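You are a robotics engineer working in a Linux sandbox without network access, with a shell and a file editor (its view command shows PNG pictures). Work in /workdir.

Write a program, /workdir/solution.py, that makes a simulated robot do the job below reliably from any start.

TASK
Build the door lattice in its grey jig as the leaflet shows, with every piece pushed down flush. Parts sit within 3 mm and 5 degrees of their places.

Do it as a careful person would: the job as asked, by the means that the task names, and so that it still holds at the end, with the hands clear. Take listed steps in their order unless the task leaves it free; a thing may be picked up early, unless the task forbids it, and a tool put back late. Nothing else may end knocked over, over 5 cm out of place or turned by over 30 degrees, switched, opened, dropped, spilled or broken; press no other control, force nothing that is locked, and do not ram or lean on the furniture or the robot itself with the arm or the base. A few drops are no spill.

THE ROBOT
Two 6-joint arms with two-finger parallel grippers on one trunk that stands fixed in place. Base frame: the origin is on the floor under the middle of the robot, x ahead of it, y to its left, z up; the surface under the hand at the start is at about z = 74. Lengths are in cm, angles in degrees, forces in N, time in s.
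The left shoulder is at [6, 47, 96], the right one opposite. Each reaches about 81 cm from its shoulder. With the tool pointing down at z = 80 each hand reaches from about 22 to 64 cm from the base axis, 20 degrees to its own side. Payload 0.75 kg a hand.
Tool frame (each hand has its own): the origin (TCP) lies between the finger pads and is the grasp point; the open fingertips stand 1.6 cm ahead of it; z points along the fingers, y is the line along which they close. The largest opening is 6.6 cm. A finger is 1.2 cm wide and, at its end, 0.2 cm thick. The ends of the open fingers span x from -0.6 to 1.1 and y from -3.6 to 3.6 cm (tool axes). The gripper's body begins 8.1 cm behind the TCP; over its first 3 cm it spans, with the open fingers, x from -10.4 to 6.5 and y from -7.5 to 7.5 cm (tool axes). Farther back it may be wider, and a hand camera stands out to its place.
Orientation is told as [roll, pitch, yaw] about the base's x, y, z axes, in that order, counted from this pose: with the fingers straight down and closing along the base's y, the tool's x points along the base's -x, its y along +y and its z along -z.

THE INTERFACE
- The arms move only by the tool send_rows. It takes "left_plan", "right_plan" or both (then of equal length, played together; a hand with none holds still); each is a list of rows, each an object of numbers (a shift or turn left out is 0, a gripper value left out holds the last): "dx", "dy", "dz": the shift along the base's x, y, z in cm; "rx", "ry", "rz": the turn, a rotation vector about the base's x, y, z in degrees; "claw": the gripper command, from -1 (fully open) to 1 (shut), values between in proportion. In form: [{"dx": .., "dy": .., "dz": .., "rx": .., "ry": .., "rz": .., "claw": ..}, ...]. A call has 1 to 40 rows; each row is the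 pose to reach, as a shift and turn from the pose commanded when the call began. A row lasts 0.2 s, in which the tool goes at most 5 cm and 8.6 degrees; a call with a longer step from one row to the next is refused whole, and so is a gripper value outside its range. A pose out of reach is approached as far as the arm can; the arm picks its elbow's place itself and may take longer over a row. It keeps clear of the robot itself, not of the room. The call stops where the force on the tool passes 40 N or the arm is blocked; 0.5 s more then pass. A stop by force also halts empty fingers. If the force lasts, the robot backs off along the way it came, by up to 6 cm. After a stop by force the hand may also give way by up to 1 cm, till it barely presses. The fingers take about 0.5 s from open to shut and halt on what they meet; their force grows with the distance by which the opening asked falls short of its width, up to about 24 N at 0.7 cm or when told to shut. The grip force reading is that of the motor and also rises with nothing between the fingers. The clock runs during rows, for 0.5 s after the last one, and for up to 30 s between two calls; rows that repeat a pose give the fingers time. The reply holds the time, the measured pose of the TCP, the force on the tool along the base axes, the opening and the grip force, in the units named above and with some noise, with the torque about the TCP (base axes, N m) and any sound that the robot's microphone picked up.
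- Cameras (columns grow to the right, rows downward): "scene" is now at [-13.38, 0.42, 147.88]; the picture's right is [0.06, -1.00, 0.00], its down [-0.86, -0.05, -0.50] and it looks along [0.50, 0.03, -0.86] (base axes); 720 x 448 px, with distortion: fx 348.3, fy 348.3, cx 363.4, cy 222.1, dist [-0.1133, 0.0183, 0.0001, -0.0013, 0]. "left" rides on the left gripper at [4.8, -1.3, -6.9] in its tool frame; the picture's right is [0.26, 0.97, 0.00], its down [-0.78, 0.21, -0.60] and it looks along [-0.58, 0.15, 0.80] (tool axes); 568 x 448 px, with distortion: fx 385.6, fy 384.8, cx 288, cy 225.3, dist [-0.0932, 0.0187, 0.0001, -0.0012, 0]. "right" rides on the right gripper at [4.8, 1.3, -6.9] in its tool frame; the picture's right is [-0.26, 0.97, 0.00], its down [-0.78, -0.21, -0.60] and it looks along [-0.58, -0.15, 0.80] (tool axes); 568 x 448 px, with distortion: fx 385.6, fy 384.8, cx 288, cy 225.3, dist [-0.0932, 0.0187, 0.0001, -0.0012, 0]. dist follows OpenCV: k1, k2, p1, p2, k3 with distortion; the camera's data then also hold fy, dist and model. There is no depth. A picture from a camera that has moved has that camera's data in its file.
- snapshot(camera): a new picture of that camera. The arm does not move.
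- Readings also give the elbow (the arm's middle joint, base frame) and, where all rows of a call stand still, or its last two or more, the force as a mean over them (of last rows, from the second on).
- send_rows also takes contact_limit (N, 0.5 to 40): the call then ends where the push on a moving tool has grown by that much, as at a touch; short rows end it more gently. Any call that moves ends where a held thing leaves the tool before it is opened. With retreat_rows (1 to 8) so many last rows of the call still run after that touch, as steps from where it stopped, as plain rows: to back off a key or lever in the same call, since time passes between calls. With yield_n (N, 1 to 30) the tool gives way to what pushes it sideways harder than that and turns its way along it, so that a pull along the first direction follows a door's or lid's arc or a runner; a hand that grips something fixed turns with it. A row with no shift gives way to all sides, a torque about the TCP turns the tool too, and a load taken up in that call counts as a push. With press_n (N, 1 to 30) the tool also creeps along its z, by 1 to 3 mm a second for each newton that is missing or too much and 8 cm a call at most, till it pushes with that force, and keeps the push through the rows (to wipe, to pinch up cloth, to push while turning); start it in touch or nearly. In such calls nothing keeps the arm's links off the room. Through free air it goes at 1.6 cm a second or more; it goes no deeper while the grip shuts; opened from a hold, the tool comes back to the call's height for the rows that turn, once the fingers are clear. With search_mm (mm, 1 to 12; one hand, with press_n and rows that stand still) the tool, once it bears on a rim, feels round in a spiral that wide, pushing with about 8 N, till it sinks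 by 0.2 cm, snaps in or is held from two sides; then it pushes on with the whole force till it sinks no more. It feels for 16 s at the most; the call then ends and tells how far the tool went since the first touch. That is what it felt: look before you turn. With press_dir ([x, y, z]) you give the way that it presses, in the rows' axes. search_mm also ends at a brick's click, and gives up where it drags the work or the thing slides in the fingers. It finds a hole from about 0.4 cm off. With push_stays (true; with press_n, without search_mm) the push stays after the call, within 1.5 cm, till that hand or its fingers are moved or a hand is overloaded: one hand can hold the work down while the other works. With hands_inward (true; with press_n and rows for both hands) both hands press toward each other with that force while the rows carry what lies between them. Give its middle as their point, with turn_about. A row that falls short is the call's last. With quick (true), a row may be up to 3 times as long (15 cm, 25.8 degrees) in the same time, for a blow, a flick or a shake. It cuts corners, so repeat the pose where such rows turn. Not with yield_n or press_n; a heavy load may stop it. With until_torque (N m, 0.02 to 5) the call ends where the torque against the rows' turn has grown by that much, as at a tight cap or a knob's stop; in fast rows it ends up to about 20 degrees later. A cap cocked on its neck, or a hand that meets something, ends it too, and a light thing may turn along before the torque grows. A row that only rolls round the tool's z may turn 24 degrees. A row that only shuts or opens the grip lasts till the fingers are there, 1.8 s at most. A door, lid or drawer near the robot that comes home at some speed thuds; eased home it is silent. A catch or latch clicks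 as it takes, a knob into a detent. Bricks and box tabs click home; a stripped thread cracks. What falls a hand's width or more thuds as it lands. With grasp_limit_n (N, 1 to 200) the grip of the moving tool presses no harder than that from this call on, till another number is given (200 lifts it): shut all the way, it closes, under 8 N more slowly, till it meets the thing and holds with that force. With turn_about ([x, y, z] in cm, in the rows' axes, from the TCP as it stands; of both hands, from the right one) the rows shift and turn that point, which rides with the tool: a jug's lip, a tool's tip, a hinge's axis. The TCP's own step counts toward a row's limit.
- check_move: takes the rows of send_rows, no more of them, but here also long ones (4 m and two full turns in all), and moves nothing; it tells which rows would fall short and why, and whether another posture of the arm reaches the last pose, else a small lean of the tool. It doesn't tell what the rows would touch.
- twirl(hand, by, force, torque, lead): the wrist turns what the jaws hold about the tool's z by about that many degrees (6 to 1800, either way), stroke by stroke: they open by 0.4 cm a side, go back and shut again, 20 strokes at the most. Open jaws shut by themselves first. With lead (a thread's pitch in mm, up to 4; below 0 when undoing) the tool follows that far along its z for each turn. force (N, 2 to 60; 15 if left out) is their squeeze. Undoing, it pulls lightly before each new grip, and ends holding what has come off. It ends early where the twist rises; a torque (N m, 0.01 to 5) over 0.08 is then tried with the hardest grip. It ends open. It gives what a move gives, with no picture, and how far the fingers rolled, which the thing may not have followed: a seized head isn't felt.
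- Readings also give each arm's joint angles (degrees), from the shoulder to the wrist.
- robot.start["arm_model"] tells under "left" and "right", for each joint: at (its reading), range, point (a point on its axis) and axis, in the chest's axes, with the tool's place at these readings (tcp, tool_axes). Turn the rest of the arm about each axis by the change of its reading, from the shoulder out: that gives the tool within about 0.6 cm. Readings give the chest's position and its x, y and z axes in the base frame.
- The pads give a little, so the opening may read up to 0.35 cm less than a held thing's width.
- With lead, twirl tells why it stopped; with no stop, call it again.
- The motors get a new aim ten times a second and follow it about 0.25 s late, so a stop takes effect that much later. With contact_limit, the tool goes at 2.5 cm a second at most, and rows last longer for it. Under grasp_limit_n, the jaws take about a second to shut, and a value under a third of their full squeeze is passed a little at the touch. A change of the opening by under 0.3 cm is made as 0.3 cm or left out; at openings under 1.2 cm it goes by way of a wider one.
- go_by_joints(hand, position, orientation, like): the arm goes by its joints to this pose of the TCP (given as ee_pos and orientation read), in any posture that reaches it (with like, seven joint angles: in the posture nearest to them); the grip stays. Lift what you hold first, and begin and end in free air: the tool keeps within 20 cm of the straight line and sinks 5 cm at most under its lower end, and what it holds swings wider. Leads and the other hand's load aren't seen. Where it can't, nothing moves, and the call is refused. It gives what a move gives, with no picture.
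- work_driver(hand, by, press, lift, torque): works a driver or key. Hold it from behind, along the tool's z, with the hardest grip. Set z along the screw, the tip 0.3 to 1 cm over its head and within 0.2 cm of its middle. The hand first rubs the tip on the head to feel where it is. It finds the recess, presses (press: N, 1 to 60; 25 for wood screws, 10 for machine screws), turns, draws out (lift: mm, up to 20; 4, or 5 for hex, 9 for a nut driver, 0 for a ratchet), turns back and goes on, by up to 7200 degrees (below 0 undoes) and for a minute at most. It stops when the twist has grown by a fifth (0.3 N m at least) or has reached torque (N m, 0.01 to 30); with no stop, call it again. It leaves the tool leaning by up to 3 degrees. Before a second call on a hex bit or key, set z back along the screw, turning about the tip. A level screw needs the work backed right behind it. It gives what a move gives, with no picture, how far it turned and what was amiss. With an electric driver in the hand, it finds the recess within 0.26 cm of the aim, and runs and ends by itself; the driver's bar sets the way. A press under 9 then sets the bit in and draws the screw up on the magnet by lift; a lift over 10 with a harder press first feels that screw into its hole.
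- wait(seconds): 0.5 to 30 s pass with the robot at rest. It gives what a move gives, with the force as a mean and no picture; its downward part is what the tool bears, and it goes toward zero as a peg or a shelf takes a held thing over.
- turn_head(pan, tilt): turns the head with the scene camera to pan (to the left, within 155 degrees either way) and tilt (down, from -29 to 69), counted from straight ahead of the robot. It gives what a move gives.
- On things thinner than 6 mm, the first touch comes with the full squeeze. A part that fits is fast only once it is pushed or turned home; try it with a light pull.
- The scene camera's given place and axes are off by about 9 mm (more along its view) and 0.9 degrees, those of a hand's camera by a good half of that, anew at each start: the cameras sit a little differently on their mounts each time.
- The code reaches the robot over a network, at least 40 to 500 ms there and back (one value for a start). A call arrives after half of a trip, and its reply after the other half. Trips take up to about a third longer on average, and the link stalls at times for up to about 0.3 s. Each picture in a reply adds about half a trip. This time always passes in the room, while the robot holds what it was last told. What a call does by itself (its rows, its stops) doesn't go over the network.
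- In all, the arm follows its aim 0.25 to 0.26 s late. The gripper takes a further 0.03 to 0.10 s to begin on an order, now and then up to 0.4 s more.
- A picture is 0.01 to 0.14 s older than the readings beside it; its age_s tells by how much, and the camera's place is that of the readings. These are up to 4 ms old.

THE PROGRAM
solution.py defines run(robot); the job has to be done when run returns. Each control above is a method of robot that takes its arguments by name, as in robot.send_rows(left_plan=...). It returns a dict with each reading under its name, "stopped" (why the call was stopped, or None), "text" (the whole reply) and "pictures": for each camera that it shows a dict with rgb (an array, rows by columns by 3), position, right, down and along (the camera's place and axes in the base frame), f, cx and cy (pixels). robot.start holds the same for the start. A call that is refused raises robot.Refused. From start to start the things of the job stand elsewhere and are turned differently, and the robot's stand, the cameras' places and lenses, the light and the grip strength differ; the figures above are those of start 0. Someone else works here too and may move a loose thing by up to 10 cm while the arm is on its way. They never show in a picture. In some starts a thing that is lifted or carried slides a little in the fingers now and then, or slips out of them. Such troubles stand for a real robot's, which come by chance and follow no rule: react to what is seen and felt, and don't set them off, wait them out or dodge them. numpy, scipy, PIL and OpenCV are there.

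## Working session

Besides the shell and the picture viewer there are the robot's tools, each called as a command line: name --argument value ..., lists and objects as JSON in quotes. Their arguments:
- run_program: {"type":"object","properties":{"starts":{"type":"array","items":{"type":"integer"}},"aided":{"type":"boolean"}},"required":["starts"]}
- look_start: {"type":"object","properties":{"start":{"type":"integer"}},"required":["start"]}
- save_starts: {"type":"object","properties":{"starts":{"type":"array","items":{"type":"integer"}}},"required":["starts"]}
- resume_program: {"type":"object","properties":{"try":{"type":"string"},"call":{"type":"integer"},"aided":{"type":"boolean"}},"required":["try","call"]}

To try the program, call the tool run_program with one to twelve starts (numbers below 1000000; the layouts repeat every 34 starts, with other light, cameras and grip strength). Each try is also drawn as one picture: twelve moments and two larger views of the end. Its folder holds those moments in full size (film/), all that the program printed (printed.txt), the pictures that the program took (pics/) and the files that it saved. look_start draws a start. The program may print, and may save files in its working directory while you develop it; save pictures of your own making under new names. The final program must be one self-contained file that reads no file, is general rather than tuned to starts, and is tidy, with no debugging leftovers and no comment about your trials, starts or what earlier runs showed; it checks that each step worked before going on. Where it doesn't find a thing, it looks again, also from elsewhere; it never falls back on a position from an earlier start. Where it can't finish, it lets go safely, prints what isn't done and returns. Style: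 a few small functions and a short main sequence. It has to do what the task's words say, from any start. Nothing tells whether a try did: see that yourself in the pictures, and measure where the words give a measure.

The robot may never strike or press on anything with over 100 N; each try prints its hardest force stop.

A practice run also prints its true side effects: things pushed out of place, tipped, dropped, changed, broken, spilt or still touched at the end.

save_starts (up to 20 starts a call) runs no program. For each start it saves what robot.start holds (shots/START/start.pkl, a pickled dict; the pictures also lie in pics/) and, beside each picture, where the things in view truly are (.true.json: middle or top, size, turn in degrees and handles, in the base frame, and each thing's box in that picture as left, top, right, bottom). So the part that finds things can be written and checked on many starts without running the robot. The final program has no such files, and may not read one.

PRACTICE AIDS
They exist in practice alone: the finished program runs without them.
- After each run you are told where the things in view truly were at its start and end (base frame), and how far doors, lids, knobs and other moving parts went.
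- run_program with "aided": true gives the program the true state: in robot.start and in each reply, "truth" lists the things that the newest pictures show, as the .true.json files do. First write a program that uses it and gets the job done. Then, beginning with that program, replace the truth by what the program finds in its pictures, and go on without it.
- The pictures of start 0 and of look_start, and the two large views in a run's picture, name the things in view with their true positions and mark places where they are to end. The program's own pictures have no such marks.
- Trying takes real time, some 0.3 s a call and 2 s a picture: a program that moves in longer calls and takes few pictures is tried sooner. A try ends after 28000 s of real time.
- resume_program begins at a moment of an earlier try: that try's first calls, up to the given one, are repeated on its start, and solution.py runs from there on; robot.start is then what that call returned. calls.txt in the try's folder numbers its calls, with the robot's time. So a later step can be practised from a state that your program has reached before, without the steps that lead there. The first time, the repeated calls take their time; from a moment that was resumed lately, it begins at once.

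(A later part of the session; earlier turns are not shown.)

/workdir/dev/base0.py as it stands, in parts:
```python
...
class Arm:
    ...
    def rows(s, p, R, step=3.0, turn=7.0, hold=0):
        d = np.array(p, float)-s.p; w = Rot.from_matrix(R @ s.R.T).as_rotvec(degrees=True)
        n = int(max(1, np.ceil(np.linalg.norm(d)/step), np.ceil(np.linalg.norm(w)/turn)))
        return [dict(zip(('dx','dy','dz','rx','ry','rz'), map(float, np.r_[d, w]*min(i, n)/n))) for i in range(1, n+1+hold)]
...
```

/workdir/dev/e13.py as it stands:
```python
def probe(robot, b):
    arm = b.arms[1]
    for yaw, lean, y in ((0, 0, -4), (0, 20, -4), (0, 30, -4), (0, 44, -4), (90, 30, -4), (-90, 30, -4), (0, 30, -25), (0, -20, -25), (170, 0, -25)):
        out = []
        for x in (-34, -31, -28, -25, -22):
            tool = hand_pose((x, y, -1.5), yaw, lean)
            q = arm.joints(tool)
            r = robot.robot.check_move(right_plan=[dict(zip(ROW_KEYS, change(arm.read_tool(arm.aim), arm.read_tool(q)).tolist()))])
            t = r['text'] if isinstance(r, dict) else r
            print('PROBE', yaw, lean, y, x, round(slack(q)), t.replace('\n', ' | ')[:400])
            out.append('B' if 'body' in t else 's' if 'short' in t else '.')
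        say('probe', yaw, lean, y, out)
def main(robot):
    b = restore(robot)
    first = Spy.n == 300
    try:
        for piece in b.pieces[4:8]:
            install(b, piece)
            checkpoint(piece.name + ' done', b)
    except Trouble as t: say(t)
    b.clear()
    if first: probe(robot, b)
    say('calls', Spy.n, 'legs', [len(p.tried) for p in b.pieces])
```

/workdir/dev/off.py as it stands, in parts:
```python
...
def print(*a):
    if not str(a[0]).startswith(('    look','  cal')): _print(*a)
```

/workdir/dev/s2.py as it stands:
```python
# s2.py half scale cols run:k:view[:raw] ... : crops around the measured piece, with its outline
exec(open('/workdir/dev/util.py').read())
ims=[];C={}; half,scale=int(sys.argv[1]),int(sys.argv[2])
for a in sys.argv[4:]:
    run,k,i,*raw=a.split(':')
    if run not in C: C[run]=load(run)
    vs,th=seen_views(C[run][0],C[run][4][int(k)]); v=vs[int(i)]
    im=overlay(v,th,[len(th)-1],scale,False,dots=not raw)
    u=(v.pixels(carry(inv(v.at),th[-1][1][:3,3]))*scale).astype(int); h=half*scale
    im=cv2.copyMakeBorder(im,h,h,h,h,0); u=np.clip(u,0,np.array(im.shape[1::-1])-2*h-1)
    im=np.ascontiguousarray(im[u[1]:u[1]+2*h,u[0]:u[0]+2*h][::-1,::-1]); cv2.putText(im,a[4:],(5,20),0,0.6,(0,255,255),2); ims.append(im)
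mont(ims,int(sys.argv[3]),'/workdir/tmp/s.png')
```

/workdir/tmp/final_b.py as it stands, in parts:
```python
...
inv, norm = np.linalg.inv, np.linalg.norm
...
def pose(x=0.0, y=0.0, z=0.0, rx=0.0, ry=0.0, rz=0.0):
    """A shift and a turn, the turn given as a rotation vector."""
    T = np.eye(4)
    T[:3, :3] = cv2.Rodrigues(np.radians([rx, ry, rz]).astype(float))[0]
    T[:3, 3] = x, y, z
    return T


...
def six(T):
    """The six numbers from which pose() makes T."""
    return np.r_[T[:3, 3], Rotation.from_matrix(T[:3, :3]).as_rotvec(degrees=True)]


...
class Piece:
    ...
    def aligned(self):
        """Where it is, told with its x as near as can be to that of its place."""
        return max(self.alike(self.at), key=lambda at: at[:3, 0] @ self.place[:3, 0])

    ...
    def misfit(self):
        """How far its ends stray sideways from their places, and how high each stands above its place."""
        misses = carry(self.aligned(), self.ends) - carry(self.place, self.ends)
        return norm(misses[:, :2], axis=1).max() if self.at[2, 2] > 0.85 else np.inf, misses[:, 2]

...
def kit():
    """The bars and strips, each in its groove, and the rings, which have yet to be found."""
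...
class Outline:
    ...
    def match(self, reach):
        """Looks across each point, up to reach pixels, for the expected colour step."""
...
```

```bash
cd /workdir && for r in 75 77 83 104 108 112 118; do python3 dev/k3.py 051_start$r 'bar 5' 3 | cut -c1-420; done;  for r in 75 77 83 104 ; do python3 dev/k3.py 051_start$r 'bar 6' 3 | cut -c1-420; done; grep -c 'hold down' runs/051*/dbg.txt
```

```text
== 051_start75 bar 5
left (0, 0, 0, 0, 20) ->0.,10.2 c2.0: M16 0.92(-0.5,31.6,-1.01 y-0 p-0 r0) g1.12 S17 0.66(-0.2,10.2,2.89 y-1 p-0 r0) S18 0.73(0.1,10.2,1.13 y0 p-0 r-0) M19 0.85(-0.1,10.2,0.62 y0 p0 r-0) P M20 0.85(-0.1,10.2,0.62 y0 p-0 r-1) P M21 0.83(-0.0,10.2,0.78 y-0 p3 r1) P M22 0.83(-0.1,10.2,0.66 y-0 p-1 r1) P M23 0.86(-0.0,10.2,0.37 y-0 p-2 r-1) P M24 1.0(-0.1,10.3,0.04 y-0 p1 r1) P M25 1.0(-0.1,10.3,0.01 y-0 p0 r2) P M26 0.9
== 051_start77 bar 5
left (0, 0, 0, 180, 20) ->0.,10.2 c2.1: M28 0.92(-0.5,31.6,-1.00 y-0 p0 r0) g1.11 S29 0.94(-0.1,10.1,3.09 y180 p0 r-1) S30 0.78(-0.0,10.1,1.22 y180 p1 r0) M31 0.87(-0.0,10.2,0.64 y0 p-0 r-1) P M32 0.89(0.0,10.2,0.58 y0 p-0 r-1) P M33 0.88(-0.0,10.2,0.77 y-0 p4 r0) P M34 0.85(0.0,10.2,0.60 y0 p-1 r1) P M35 0.99(-0.0,10.3,0.05 y-0 p0 r-0)
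== 051_start83 bar 5
left (0, 5.2, 0.0, 180, 10) ->0.,10.2 c2.1: M16 0.91(-0.5,31.6,-1.00 y-0 p0 r0) g1.12 S17 0.86(-0.2,9.9,2.54 y180 p4 r-1) S18 0.75(-0.1,10.2,1.20 y180 p-1 r-0) M19 0.85(0.0,10.3,0.92 y180 p-1 r-1) P M20 0.87(0.0,10.3,0.60 y-0 p-0 r-4) P M21 0.81(-0.0,10.2,0.89 y-0 p5 r0) P M22 0.8(0.1,10.2,0.77 y-0 p-4 r2) P M23 0.99(-0.0,10.3,-0.10 y-0 p-0 r1)
== 051_start104 bar 5
left (0, 0, 0, 180, 20) ->0.,10.2 c2.2: M16 0.93(-0.5,31.6,-1.01 y-0 p-0 r0) g1.12 S17 0.78(-0.2,10.0,3.05 y180 p0 r-0) S18 0.68(0.1,10.2,1.21 y-180 p0 r0) M19 0.84(-0.0,10.3,0.93 y180 p0 r-3) P M20 0.87(0.1,10.2,0.62 y-0 p0 r1) P M21 0.81(0.0,10.2,0.90 y-0 p-5 r-0) P M22 0.83(-0.0,10.2,0.62 y0 p2 r1) P M23 1.0(-0.0,10.3,0.04 y-0 p0 r2)
== 051_start108 bar 5
left (0, 5.2, 0.0, 180, 10) ->0.,10.2 c2.1: M22 0.93(-0.6,31.7,-1.00 y0 p0 r0) g1.13 S23 0.9(-0.0,10.1,2.98 y180 p0 r-1) S24 0.74(-0.0,10.2,1.21 y-180 p-0 r-0) M25 0.86(0.0,10.2,0.92 y-0 p2 r-0) P M26 0.83(0.0,10.2,0.74 y-0 p-3 r-2) P M27 0.78(-0.1,10.2,1.02 y-0 p6 r1) P M28 0.87(-0.0,10.2,0.35 y0 p-2 r0) P M29 0.99(-0.0,10.3,0.07 y0 p0 r1) P M30 1.0(-0.0,10.3,0.04 y-0 p-0 r1)
== 051_start112 bar 5
left (0, 5.2, 0.0, 180, 10) ->0.,10.2 c2.2: M16 0.93(-0.5,31.6,-1.01 y0 p0 r0) g1.11 S17 0.83(-0.1,10.0,3.04 y-180 p0 r-1) S18 0.67(-0.0,10.2,0.84 y180 p0 r0) M19 0.87(0.0,10.2,0.63 y-0 p-0 r-2) P M20 0.88(0.0,10.2,0.62 y-0 p-0 r-2) P M21 0.79(-0.1,10.2,0.96 y-0 p5 r1) P M22 0.83(0.0,10.2,0.68 y0 p-1 r2) P M23 0.91(-0.0,10.3,0.33 y-0 p2 r-0) P M24 0.98(0.0,10.3,0.13 y0 p-1 r1) P M25 1.0(-0.0,10.3,0.02 y0 p0 r2) P M26
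== 051_start118 bar 5
left (0, 0, 0, 0, 20) ->0.,10.2 c2.1: M16 0.93(-0.5,31.6,-1.01 y-0 p0 r0) g1.13 S17 0.81(-0.2,10.1,2.80 y-0 p-0 r2) S18 0.63(0.0,10.2,1.28 y-0 p-0 r-0) M19 0.85(-0.0,10.2,0.92 y-0 p0 r1) P M20 0.87(-0.0,10.2,0.69 y-0 p-0 r1) P M21 0.88(-0.0,10.2,0.81 y-0 p3 r2) P M22 0.85(0.0,10.2,0.67 y-0 p-0 r2) P M23 0.91(0.0,10.2,0.44 y-0 p-1 r2) P M24 1.0(0.0,10.2,0.19 y-0 p1 r3) P M25 1.0(0.0,10.2,0.18 y-0 p1 r3) P M26 1.0(0.0,
left (0, 1.5, 0.0, 180, 20) ->0.,10.2 c2.3: M29 1.0(0.0,10.2,0.17 y-0 p0 r3) g1.13 S30 0.76(0.1,10.2,0.20 y180 p-1 r0) M31 0.99(0.0,10.2,0.18 y0 p1 r2) P M32 0.99(-0.0,10.2,0.18 y0 p0 r2) P M33 0.93(0.0,10.2,0.28 y0 p-1 r2) P M34 0.99(0.0,10.2,0.18 y0 p0 r3) P M35 1.0(-0.0,10.3,-0.02 y0 p0 r3)
== 051_start75 bar 6
left (0, 6.7, 0.0, 180, 20) ->0.,3.3 c3.8: M27 0.91(-0.5,35.2,-1.00 y-0 p0 r0) g0.51 S28 0.84(-0.3,3.4,2.57 y180 p0 r-0) S29 0.86(-0.1,3.2,1.09 y180 p0 r-1) M30 0.89(-0.1,3.2,0.74 y-1 p0 r1)
left (0, 8.0, 0.0, 180, 20) ->0.,3.3 c3.6: M31 0.78(-0.0,3.2,0.74 y-1 p0 r1) g0.51 S32 0.76(0.0,3.4,1.16 y-180 p-0 r-0) M33 0.87(-0.0,3.3,0.63 y-0 p-0 r1) P M34 0.99(0.0,3.3,-0.08 y-0 p0 r0)
== 051_start77 bar 6
left (0, 6.7, 0.0, 180, 20) ->0.,3.3 c4.0: M36 0.91(-0.5,35.2,-1.00 y-0 p0 r0) g0.51 S37 0.82(-0.0,3.2,2.96 y180 p-0 r-1) S38 0.82(0.1,3.3,1.00 y180 p-0 r-0) M39 0.82(0.0,3.3,0.71 y-0 p0 r2) P M40 0.86(0.0,3.3,-0.07 y-0 p-0 r2)
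== 051_start83 bar 6
left (0, 8.0, 0.0, 180, 20) ->0.,3.3 c3.9: M24 0.89(-0.5,35.1,-1.00 y-0 p0 r-0) g0.53 S25 0.89(-0.1,3.3,3.02 y-180 p0 r-1) S26 0.84(0.0,3.4,0.81 y180 p1 r-0) M27 0.82(-0.0,3.3,0.50 y-0 p2 r0) P M28 0.81(-0.1,3.3,0.33 y-0 p2 r1) P M29 0.81(-0.1,3.3,0.34 y-0 p2 r1) P M30 0.81(-0.0,3.3,0.33 y-0 p2 r1) P M31 1.0(-0.0,3.3,-0.11 y-0 p0 r0)
== 051_start104 bar 6
left (0, 6.7, 0.0, 180, 20) ->0.,3.3 c4.1: M24 0.91(-0.5,35.1,-1.00 y-0 p0 r0) g0.53 S25 0.86(-0.2,3.2,2.88 y-180 p0 r-0) S26 0.89(-0.0,3.3,1.03 y180 p-1 r0) M27 0.78(-0.0,3.3,0.36 y-0 p0 r1) P M28 1.0(-0.0,3.4,-0.09 y-0 p-0 r0)
runs/051_start104/dbg.txt:0
runs/051_start108/dbg.txt:4
runs/051_start112/dbg.txt:5
runs/051_start118/dbg.txt:0
runs/051_start73/dbg.txt:0
runs/051_start75/dbg.txt:1
runs/051_start77/dbg.txt:0
runs/051_start83/dbg.txt:1
```

```bash
cd /workdir && ls -d --full-time runs/05* runs/044* | awk '{print $6,$7,$9}' | head -30; ls runs/*/dbg.txt | awk -F/ '{print substr($2,1,3)}' | uniq -c | tail -25 | tr '\n' ' '; grep -l check_move dev/*.py src*/*.py 2>/dev/null; grep -rh -A6 'check_move' runs/00[3-9]*/printed.txt 2>/dev/null | head -30
cat > dev/k10.py <<'E'
# first look at a strip or ring after letting go, and what the pushes made of it
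import glob,re,sys,numpy as np
exec(open('/workdir/dev/util.py').read())
P={p.name:p for p in kit()}; rows=[]
for f in sorted(glob.glob('/workdir/runs/0[345]*/dbg.txt')):
    if int(f.split('/')[-2][:3])<int(sys.argv[1]): continue
    cur=None; last=None; free=True
    for l in open(f):
        m=re.match(r'    (measure|sight) ((?:strip|ring) \d) ([\d.]+) .*\[([^\]]*)\]$',l.rstrip())
        if m:
            p=P[m[2]]; p.at=pose(*map(float,m[4].split())); off=six(inv(p.place)@p.aligned()); st,h=p.misfit()
            last=(m[1],m[2],float(m[3]),off,st,h)
            if cur and m[1]=='measure' and m[2]==cur['name']: cur['after'].append(last)
            if m[1]=='sight': cur=None; free=True
        elif l.startswith(('   push strip','   push ring')) and free and last:
            cur=dict(run=f.split('/')[-2],name=last[1],first=last,after=[],n=0); rows.append(cur); free=False
        if l.startswith('   push') and cur: cur['n']+=1
        if l.startswith('POINT') or re.match(r'(strip|ring) \d (left|right)',l): cur=None; free=True
print(len(rows))
for r in sorted(rows,key=lambda r:-r['first'][5].max()):
    _,n,s,off,st,h=r['first']
    if not r['after']: continue
    e=r['after'][-1]; ok=e[5].max()<0.2
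    if h.max()>float(sys.argv[2]) or not ok: print(r['run'],n,'off',off[:2],'stray %.2f'%st,'h',h,'->',r['n'],'OK' if ok else ('BAD',e[5],round(e[4],2)))
E
python3 dev/k10.py 33 1.42 2>&1 | tail -70
```

```text
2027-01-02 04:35:32.065854970 runs/044_start71
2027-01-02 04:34:01.977851677 runs/044_start73
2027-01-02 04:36:34.225857242 runs/044_start75
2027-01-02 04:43:26.473872309 runs/044_start76
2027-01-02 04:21:46.769824806 runs/044_start77
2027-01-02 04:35:35.973855113 runs/044_start78
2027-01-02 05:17:46.025947584 runs/044_start83
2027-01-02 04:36:52.861857923 runs/044_start86
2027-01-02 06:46:26.850142056 runs/050_start53
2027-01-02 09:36:09.578514226 runs/051_start104
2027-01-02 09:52:46.786550674 runs/051_start108
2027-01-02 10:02:34.526572155 runs/051_start112
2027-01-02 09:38:56.806520338 runs/051_start118
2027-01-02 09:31:12.898503383 runs/051_start73
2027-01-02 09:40:20.594523401 runs/051_start75
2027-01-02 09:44:12.118531863 runs/051_start77
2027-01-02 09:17:50.746474065 runs/051_start83
      1 033       1 034       1 035       1 036       8 037       6 038       6 039       6 040       8 041      10 042      10 043       1 045       1 046       1 047       1 048       1 049       1 050       8 051 dev/e13.py
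168
051_start112 strip 8 off [ 0.01 -0.05] stray 0.13 h [2.06 0.5 ] -> 4 ('BAD', array([ 1.63, -0.57]), inf)
041_start53 ring 2 off [-0.03 -0.01] stray 0.11 h [1.69 1.05 0.41 1.05] -> 2 OK
037_start12 strip 8 off [0.   0.01] stray 0.03 h [0.66 1.66] -> 2 OK
051_start75 strip 8 off [-0.03  0.06] stray 0.10 h [1.62 1.26] -> 1 OK
051_start112 strip 8 off [0.21 0.01] stray 0.22 h [1.61 1.21] -> 5 ('BAD', array([1.52, 0.2 ]), np.float64(0.11))
037_start9 strip 6 off [0.05 0.01] stray 0.08 h [1.59 1.13] -> 3 OK
037_start9 strip 8 off [0.04 0.02] stray 0.06 h [1.59 1.05] -> 2 OK
041_start51 strip 8 off [-0.14  0.03] stray 0.15 h [1.32 1.58] -> 2 OK
037_start15 strip 5 off [-0.08 -0.04] stray 0.12 h [1.13 1.57] -> 3 OK
041_start41 strip 1 off [ 0.01 -0.04] stray 0.10 h [ 1.53 -0.05] -> 2 OK
041_start53 strip 5 off [-0.07 -0.01] stray 0.07 h [1.25 1.53] -> 1 OK
051_start108 strip 5 off [ 0.02 -0.02] stray 0.04 h [0.98 1.52] -> 2 OK
041_start52 strip 8 off [-0.06 -0.01] stray 0.07 h [1.36 1.52] -> 1 OK
037_start11 strip 8 off [-0.04  0.  ] stray 0.05 h [1.25 1.51] -> 2 OK
041_start41 strip 8 off [-0.01  0.12] stray 0.15 h [1.51 1.31] -> 1 OK
041_start40 strip 6 off [ 0.04 -0.03] stray 0.06 h [1.51 1.27] -> 4 OK
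051_start118 strip 5 off [-0.06 -0.01] stray 0.07 h [1.25 1.51] -> 1 OK
051_start77 strip 8 off [0.02 0.05] stray 0.06 h [1.5 1.3] -> 1 OK
037_start8 strip 6 off [-0.05  0.02] stray 0.06 h [1.49 1.19] -> 1 OK
041_start51 strip 1 off [ 0.   -0.03] stray 0.05 h [1.48 0.34] -> 2 OK
051_start108 strip 7 off [0.01 0.01] stray 0.05 h [1.48 1.16] -> 1 OK
051_start104 strip 6 off [-0.03 -0.01] stray 0.05 h [1.48 0.96] -> 1 OK
041_start40 strip 7 off [0.   0.07] stray 0.08 h [1.25 1.47] -> 1 OK
041_start41 strip 5 off [ 0.02 -0.02] stray 0.07 h [1.21 1.47] -> 1 OK
037_start8 strip 1 off [ 0.02 -0.02] stray 0.04 h [1.46 1.06] -> 3 OK
041_start53 strip 1 off [-0.03 -0.03] stray 0.05 h [1.46 1.16] -> 2 OK
051_start118 strip 4 off [0.04 0.04] stray 0.07 h [0.9  1.46] -> 3 OK
037_start8 strip 5 off [ 0.01 -0.01] stray 0.03 h [0.94 1.46] -> 3 OK
037_start12 strip 5 off [-0.02 -0.02] stray 0.04 h [1.26 1.46] -> 1 OK
037_start11 strip 6 off [-0.06 -0.06] stray 0.09 h [1.45 1.13] -> 1 OK
037_start11 strip 3 off [-0.03 -0.07] stray 0.14 h [1.45 0.29] -> 3 OK
037_start9 strip 7 off [-0.04  0.01] stray 0.06 h [1.45 1.19] -> 4 OK
041_start36 strip 6 off [-0.01 -0.  ] stray 0.02 h [1.44 1.18] -> 1 OK
041_start40 strip 8 off [0.02 0.08] stray 0.09 h [1.44 1.34] -> 1 OK
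041_start36 strip 5 off [ 0.06 -0.04] stray 0.08 h [1.18 1.44] -> 5 OK
051_start118 strip 1 off [ 0.   -0.01] stray 0.04 h [1.44 1.08] -> 1 OK
051_start112 strip 2 off [ 0.03 -0.04] stray 0.06 h [1.37 1.43] -> 2 OK
037_start11 strip 1 off [-0.05  0.02] stray 0.06 h [1.43 1.39] -> 2 OK
037_start12 strip 3 off [-0.01 -0.06] stray 0.07 h [0.99 1.43] -> 3 OK
041_start36 strip 8 off [0.04 0.01] stray 0.05 h [1.35 1.43] -> 1 OK
041_start51 strip 2 off [-0.02  0.02] stray 0.06 h [1.32 1.42] -> 1 OK
```

```bash
cd /workdir && grep -h -A0 'sight strip 8' runs/041*/dbg.txt runs/051*/dbg.txt | cut -c1-120 | head -50; grep -n -B2 -A6 check_move dev/e13.py | head -40; grep -h -i 'check\|fall short\|would' runs/0*/dbg.txt | sort | uniq -c | sort -rn | head -8 | cut -c1-250; python3 dev/s2.py 70 4 4 051_start112:90:0 051_start112:90:1 051_start112:91:0 051_start112:91:1 051_start108:98:0 051_start108:98:1 051_start108:106:0 051_start108:106:1
```

```text
    sight strip 8 0.58 [-0.   -0.03  0.11  0.06 -0.34  0.05] [ -6.88  -6.45   2.6   -0.28  -0.21 -44.65]
--
    sight strip 8 0.8 [-0.03  0.07  0.04 -0.12  0.8   0.29] [ -6.64  -6.61   1.01   0.38   0.43 -45.12]
--
    sight strip 8 0.54 [-0.09 -0.02  0.11  0.09  0.27 -0.01] [ -6.75  -6.67   2.79   0.09   0.43 -44.72]
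--
    sight strip 8 0.84 [-0.01  0.03  0.02 -0.03 -0.6   0.09] [ -6.58  -6.64   1.02  -0.27  -0.39 -45.01]
--
    sight strip 8 0.53 [-0.02 -0.01  0.25  0.31  0.85  0.06] [ -6.95  -6.58   2.49  -0.47   1.23 -45.05]
--
    sight strip 8 0.8 [-0.05  0.04  0.15 -0.    0.83  0.23] [ -6.59  -6.59   1.11   0.12   0.83 -45.63]
--
    sight strip 8 0.59 [ 0.02 -0.03  0.23  0.05  1.93 -0.07] [ -6.63  -6.43   2.5    0.65   2.08 -44.64]
--
    sight strip 8 0.82 [ 0.07 -0.04  0.03  0.08  0.28  0.15] [ -6.63  -6.54   1.14   0.01   0.22 -45.14]
--
    sight strip 8 0.5 [ 0.25  0.04 -0.17  0.1  -0.24  0.03] [ -7.12  -6.39   2.93  -0.26  -0.42 -44.83]
--
    sight strip 8 0.73 [-0.34  0.02  0.28  0.03 -1.28 -0.09] [ -6.51  -6.72   1.04  -0.82  -0.95 -44.72]
--
    sight strip 8 0.67 [-0.16 -0.03  0.43  0.01 -0.48 -0.03] [ -6.97  -6.51   2.19  -0.08   0.05 -44.75]
--
    sight strip 8 0.77 [-0.03  0.06  0.03 -0.01  0.75  0.05] [ -6.66  -6.65   1.29   0.1    1.09 -45.11]
--
    sight strip 8 0.56 [-0.19 -0.03  0.19 -0.03 -0.38  0.04] [ -6.6   -6.54   2.91  -0.36  -0.31 135.15]
--
    sight strip 8 0.73 [-0.06  0.04 -0.   -0.02  1.   -0.06] [ -6.58  -6.64   1.22   1.76  -0.   134.96]
--
    sight strip 8 0.58 [-0.09 -0.03  0.11  0.02 -0.54 -0.01] [ -6.84  -6.62   2.7   -0.04  -0.63 -44.79]
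--
    sight strip 8 0.79 [-0.18  0.05  0.1  -0.02  0.69  0.07] [ -6.49  -6.76   1.26   0.23   0.64 -45.18]
--
    sight strip 8 0.52 [-0.17 -0.    0.07 -0.08 -0.31 -0.13] [ -6.6   -6.57   3.1   -0.83  -0.31 135.07]
--
    sight strip 8 0.81 [-0.16 -0.01  0.15  0.01  0.96  0.09] [ -6.52  -6.82   1.15   1.16  -0.32 134.61]
--
    sight strip 8 0.58 [ 0.04  0.02 -0.07 -0.34  0.22  0.26] [ -6.76  -6.45   2.81  -0.06   0.2  -44.84]
--
    sight strip 8 0.68 [-0.13 -0.03  0.19  0.14 -2.92 -0.3 ] [ -6.55  -6.64   1.03  -1.26  -2.7  -44.48]
--
    sight strip 8 0.51 [ 0.01  0.01 -0.   -0.23 -0.21  0.03] [ -6.96  -6.55   2.58  -0.32  -0.13 -44.76]
--
    sight strip 8 0.76 [ 0.07 -0.    0.26  0.14  3.49  0.51] [ -6.69  -6.56   0.97   0.95   3.39 -45.65]
--
    sight strip 8 0.64 [-0.26 -0.03  0.15  0.02  0.53  0.  ] [ -6.76  -6.78   2.74  -0.33   0.57 -44.98]
--
    sight strip 8 0.89 [-0.1   0.03  0.01  0.01  2.3  -0.05] [ -6.4   -6.63   1.4    1.14   1.97 -45.31]
--
    sight strip 8 0.53 [ 0.26  0.1  -0.24 -0.1  -0.65 -0.23] [ -6.67  -6.29   3.55   0.15  -0.89 -44.79]
--
6-            tool = hand_pose((x, y, -1.5), yaw, lean)
7-            q = arm.joints(tool)
8:            r = robot.robot.check_move(right_plan=[dict(zip(ROW_KEYS, change(arm.read_tool(arm.aim), arm.read_tool(q)).tolist()))])
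9-            t = r['text'] if isinstance(r, dict) else r
10-            print('PROBE', yaw, lean, y, x, round(slack(q)), t.replace('\n', ' | ')[:400])
11-            out.append('B' if 'body' in t else 's' if 'short' in t else '.')
12-        say('probe', yaw, lean, y, out)
13-def main(robot):
14-    b = restore(robot)
      1 PROBE 90 30 -4 -34 1 right hand would fall short: row 1 (row 1: the arm would meet the robot's body; short by 7.6 cm and 15.0 degrees; no clear posture reaches the last pose from here; it does with the tool turned by [-1.0, 26.0, 14.0] degree
      1 PROBE 90 30 -4 -31 2 right hand would fall short: row 1 (row 1: the arm would meet the robot's body; short by 2.8 cm and 5.0 degrees; no clear posture reaches the last pose from here; it does with the tool turned by [-11.0, 9.0, 5.0] degrees 
      1 PROBE 0 44 -4 -34 20 right hand would fall short: row 1 (row 1: the arm would meet the robot's body; short by 10.5 cm and 11.0 degrees; no clear posture reaches the last pose from here)
      1 PROBE 0 44 -4 -31 19 right hand would fall short: row 1 (row 1: the arm would meet the robot's body; short by 9.8 cm and 11.0 degrees; no clear posture reaches the last pose from here)
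      1 PROBE 0 44 -4 -28 18 right hand would fall short: row 1 (row 1: the arm would meet the robot's body; short by 4.4 cm and 5.0 degrees; no clear posture reaches the last pose from here; it does with the tool turned by [-16.0, 21.0, -15.0] degre
      1 PROBE 0 44 -4 -25 17 right hand would fall short: row 1 (row 1: the arm would meet the robot's body; short by 0.9 cm and 1.0 degrees; another posture of the arm reaches the last pose)
      1 PROBE 0 30 -4 -34 16 right hand would fall short: row 1 (row 1: the arm would meet the robot's body; short by 7.6 cm and 6.0 degrees; no clear posture reaches the last pose from here)
      1 PROBE 0 30 -4 -31 15 right hand would fall short: row 1 (row 1: the arm would meet the robot's body; short by 6.7 cm and 6.0 degrees; no clear posture reaches the last pose from here; it does with the tool turned by [-1.0, 30.0, 0.0] degrees 
```

View /workdir/tmp/s.png

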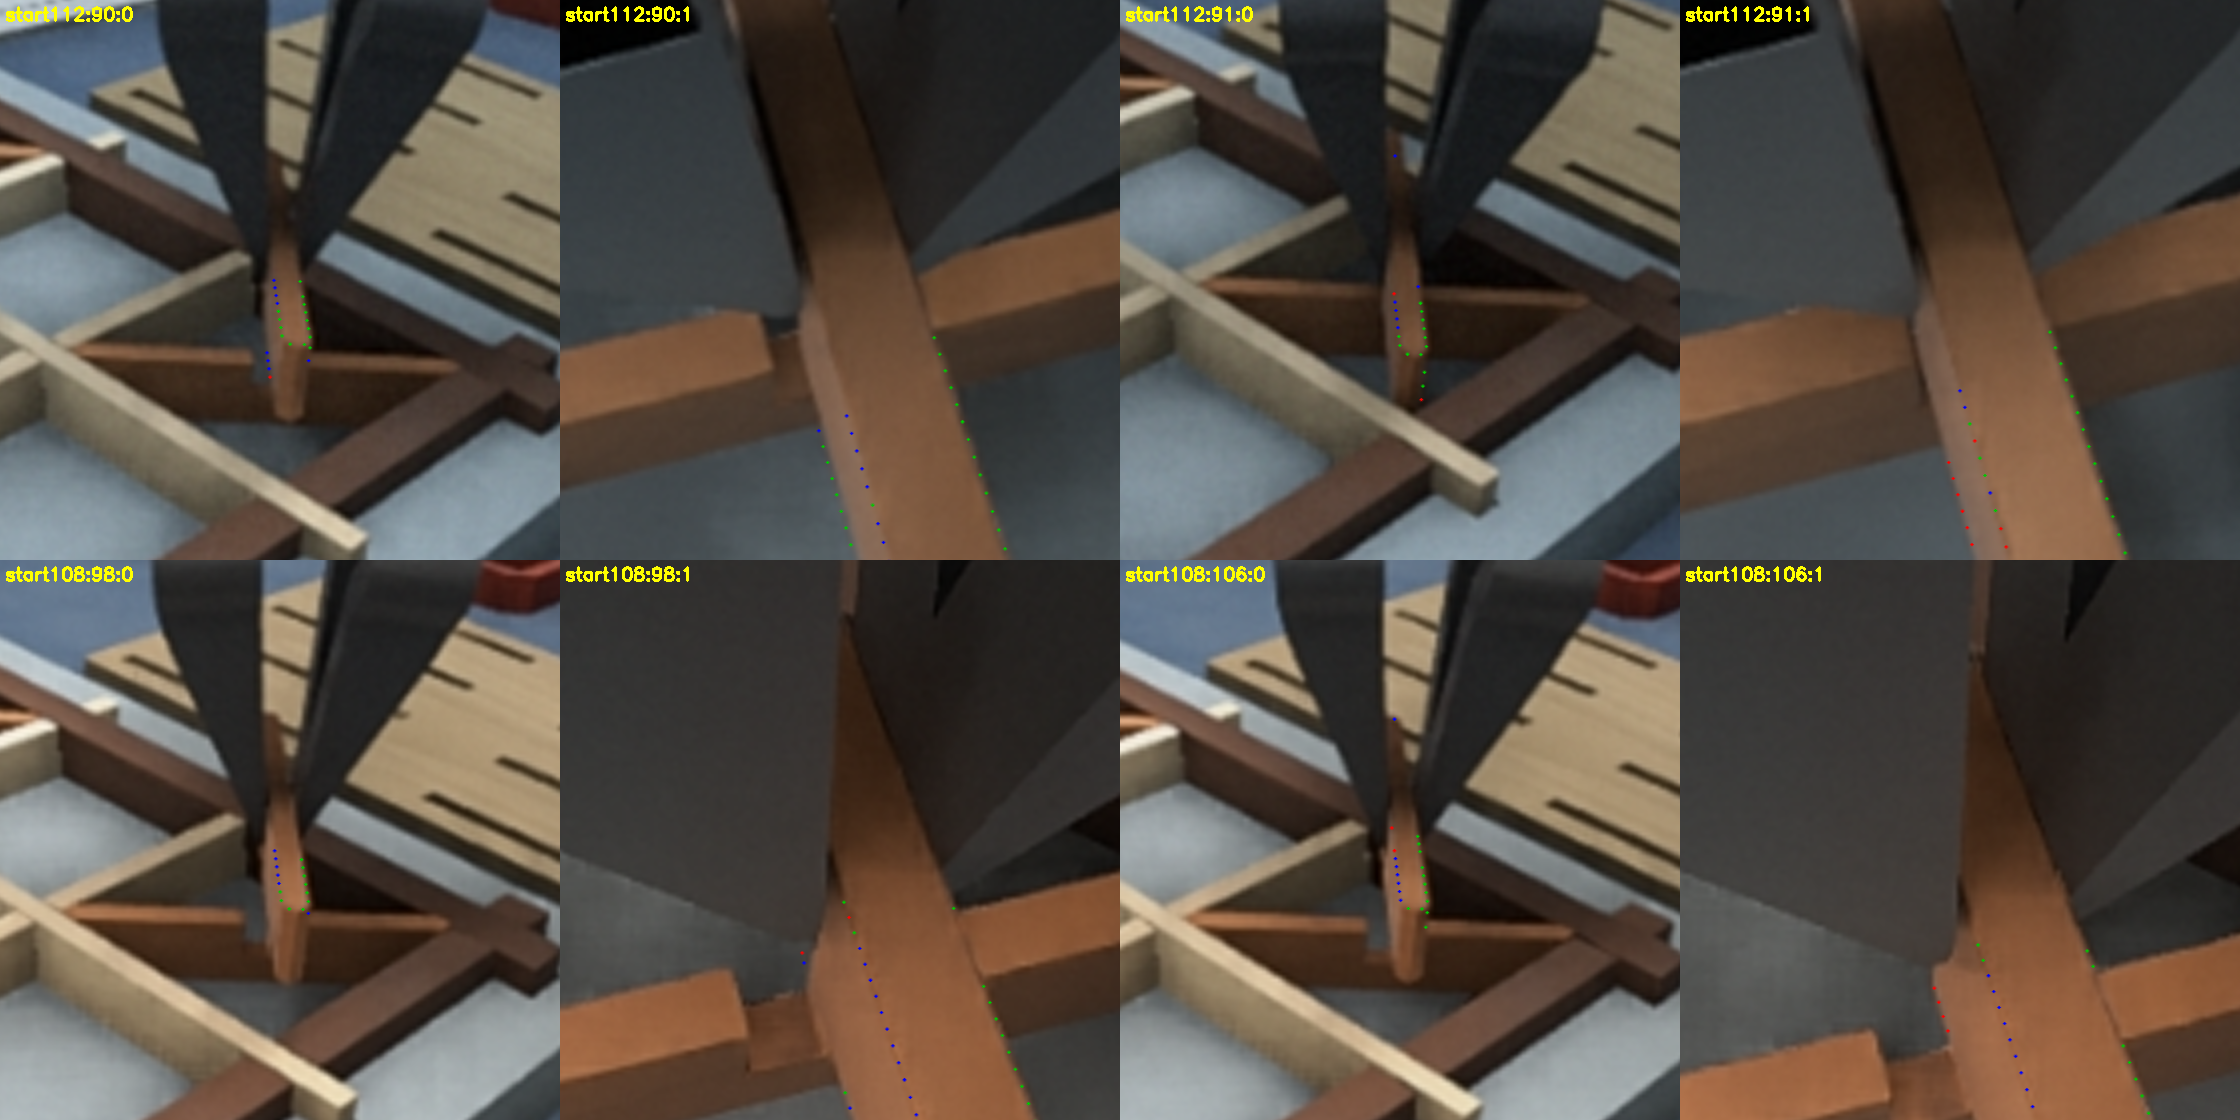

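```bash
cd /workdir && python3 dev/k3.py 051_start77 'bar 2'; python3 dev/k3.py 051_start108 'bar 1';  python3 dev/k3.py 051_start108 'bar 3'; awk '/^bar 2 right/{c++} c==1' runs/051_start73/dbg.txt | grep -v 'look\|#' | cut -c1-200 | head -20; grep -h 'PROBE' runs/0*/dbg.txt | grep -v 'fall short' | head -2; grep -B12 -m1 -A3 'SAYS 646' runs/051_start83/dbg.txt | cut -c1-150
```

```text
== 051_start77 bar 2
left (0, 0, 0, 180, 10) ->-19.,0. c10.1: M5 0.99(-0.5,21.0,-1.00 y-0 p0 r0) g0.51 S6 0.84(-19.2,0.0,3.01 y90 p-0 r-0)
right (0, 8.0, 0.0, 180, 34) ->3.3,0. c5.9: M7 0.99(-19.1,0.1,-1.30 y90 p-0 r-0) g0.51 S8 0.71(3.3,-0.1,2.79 y-90 p-0 r-0) M9 0.66(3.3,0.9,0.37 y-91 p-2 r1) M10 0.66(3.4,0.9,0.36 y89 p2 r-1) M11 0.63(3.4,0.8,0.36 y-91 p-2 r1) k0.94 M12 0.8(4.5,2.1,-0.35 y87 p1 r170) T:no hand reaches bar 2 M13 0.73(4.3,1.4,-0.28 y89 p2 r-7) k0.95 M14 0.64(3.4,0.8,0.36 y89 p2 r-1)
left (0, 11.3, -0.4, -90, 30) ->3.3,0. c13.1: M15 0.73(4.2,1.6,-0.29 y89 p2 r173) T:no hand reaches bar 2 M16 0.72(3.4,0.8,0.37 y89 p2 r-1) k0.94 M17 0.64(4.0,0.3,-0.07 y-92 p-1 r6)
right (0, 8.0, 0.0, 180, 38) ->3.3,0. c6.6: M18 0.51(3.3,0.8,0.37 y89 p2 r-1) g0.51 S19 0.81(3.5,0.1,2.95 y-90 p-0 r1) M20 0.82(3.4,-0.1,-0.11 y90 p-0 r-2) M21 1.0(10.2,0.0,-0.11 y90 p-0 r0)
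== 051_start108 bar 1
left (0, 0, 0, 180, 10) ->-19.,0. c18.9: M0 1.0(-0.5,17.5,-1.01 y-0 p-0 r0) g1.13 S1 0.72(-19.1,-0.1,3.00 y90 p0 r0)
right (0, 11.3, 0.4, 90, 38) ->10.2,0. c14.6: M2 1.0(-19.0,-0.2,-1.31 y90 p0 r0) g0.86 S3 0.87(10.4,-0.4,2.60 y-90 p1 r2) M4 0.97(10.2,0.1,-0.12 y-90 p0 r-1)
== 051_start108 bar 3
left (0, 8.0, 0.0, 180, 20) ->-3.3,0. c3.7: M10 1.0(-0.5,24.3,-1.00 y0 p0 r0) g0.52 S11 0.75(-3.2,-0.1,2.71 y90 p-0 r0) M12 0.77(-3.6,0.1,0.34 y89 p-2 r1) M13 0.77(-3.6,0.1,0.35 y88 p-2 r1) M14 0.77(-3.6,0.1,0.35 y88 p-2 r1) k0.97 M15 0.77(-3.6,0.1,0.34 y88 p-2 r1)
right (0, 8.0, 0.0, 180, 10) ->-3.3,0. c3.0: M16 0.75(-3.6,0.1,0.34 y88 p-2 r1) g0.52 S17 0.74(-3.1,-0.0,2.89 y-90 p-0 r1) M18 1.0(-3.3,0.0,-0.12 y90 p0 r0)
bar 2 right (0, 8.0, 0.0, 180, 25) [ 3.3  0.  -0.1] 4.9
    measure bar 2 0.99 [ 0.12  0.   -0.01 -0.    0.    0.12] [-19.    -0.12  -1.31  -0.     0.   -89.88]
      settle [-0.05 -0.05 -0.05]
      gripped 0.53 [ 0.06 -0.02  0.01 -0.01  0.17 -0.02]
POINT bar 2 held+ 164
    sight bar 2 0.74 [ 0.    0.01  0.07  0.74 -0.19 -0.06] [  3.14  -0.28   2.58  -0.35  -0.08 -90.23]
      settle [-0.14 -0.08 -0.22]
      settle [-0.07 -0.09 -0.25]
      settle [0.13 0.04 0.11]
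      settle [-0.1  -0.07 -0.31]
   STOP 178 stopped in row 9 (right hand): the force on the tool passed its limit at 40 N (the readings are from after the stop); the commanded pose is now the measured one
bar 2: the right arm was stopped
    measure bar 2 0.74 [ 0.48 -0.81  1.23 -1.54 -2.11  0.41] [  3.36  -0.37   0.33  -2.86  -0.46 -89.38]
    seek bar 2 4.2 0.1 0.95 [  3.97  -0.24  -0.23   0.38  -0.38 -87.55]
    measure bar 2 0.76 [ 1.61 -0.62  0.58 -2.46 -2.16 -1.97] [  3.35  -0.38   0.34  -3.24  -0.21 -89.5 ]
PROBE 0 0 -4 -31 17 every row is in reach
PROBE 0 0 -4 -28 18 every row is in reach
      go up=1.4 down=2 -> [-0.   -0.01  1.33  0.22 -0.15  0.06] 1.34
      go up=1.19 down=2 -> [-0.02 -0.05  1.27 -0.06  0.07  0.11] 1.27
      go up=1.27 ahead=0 left=0 down=0 -> [-0.06 -0.02  1.47 -0.01 -0.24  0.09] 1.48
    look left [ 0.02  0.   -0.02  0.04 -0.03 -0.04]
    look right [-0.06  0.04  0.02  0.18 -0.04  0.05]
    sight strip 1 0.88 [-0.06  0.07  0.08  0.16 -1.49 -0.16] [   6.76    6.72    1.48    1.46    0.42 -135.02]
      # 51 call 637
   hold down left -10.2 1.5 [  5.76 -43.74  14.25]
      settle [ 0.04 -0.05 -0.  ]
      press 2 [0.01 0.05 0.05]
      press 9 [ 0.11 -0.08  0.02]
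      press 16 [ 0.07 -0.04  0.03]
   SAYS 646 left hand out of reach, approached as far as the arm can: row 2 (row 2: the arm would meet the other arm; short by 1.5 cm and 0.0 degrees)
   SAYS 647 left hand out of reach, approached as far as the arm can: row 1 (row 1: the arm would meet the other arm; short by 3.5 cm and 3.0 degrees)
strip 1: the left arm was stopped
    look left [ 0.03  0.01 -0.03  0.05 -0.03  0.02]
```

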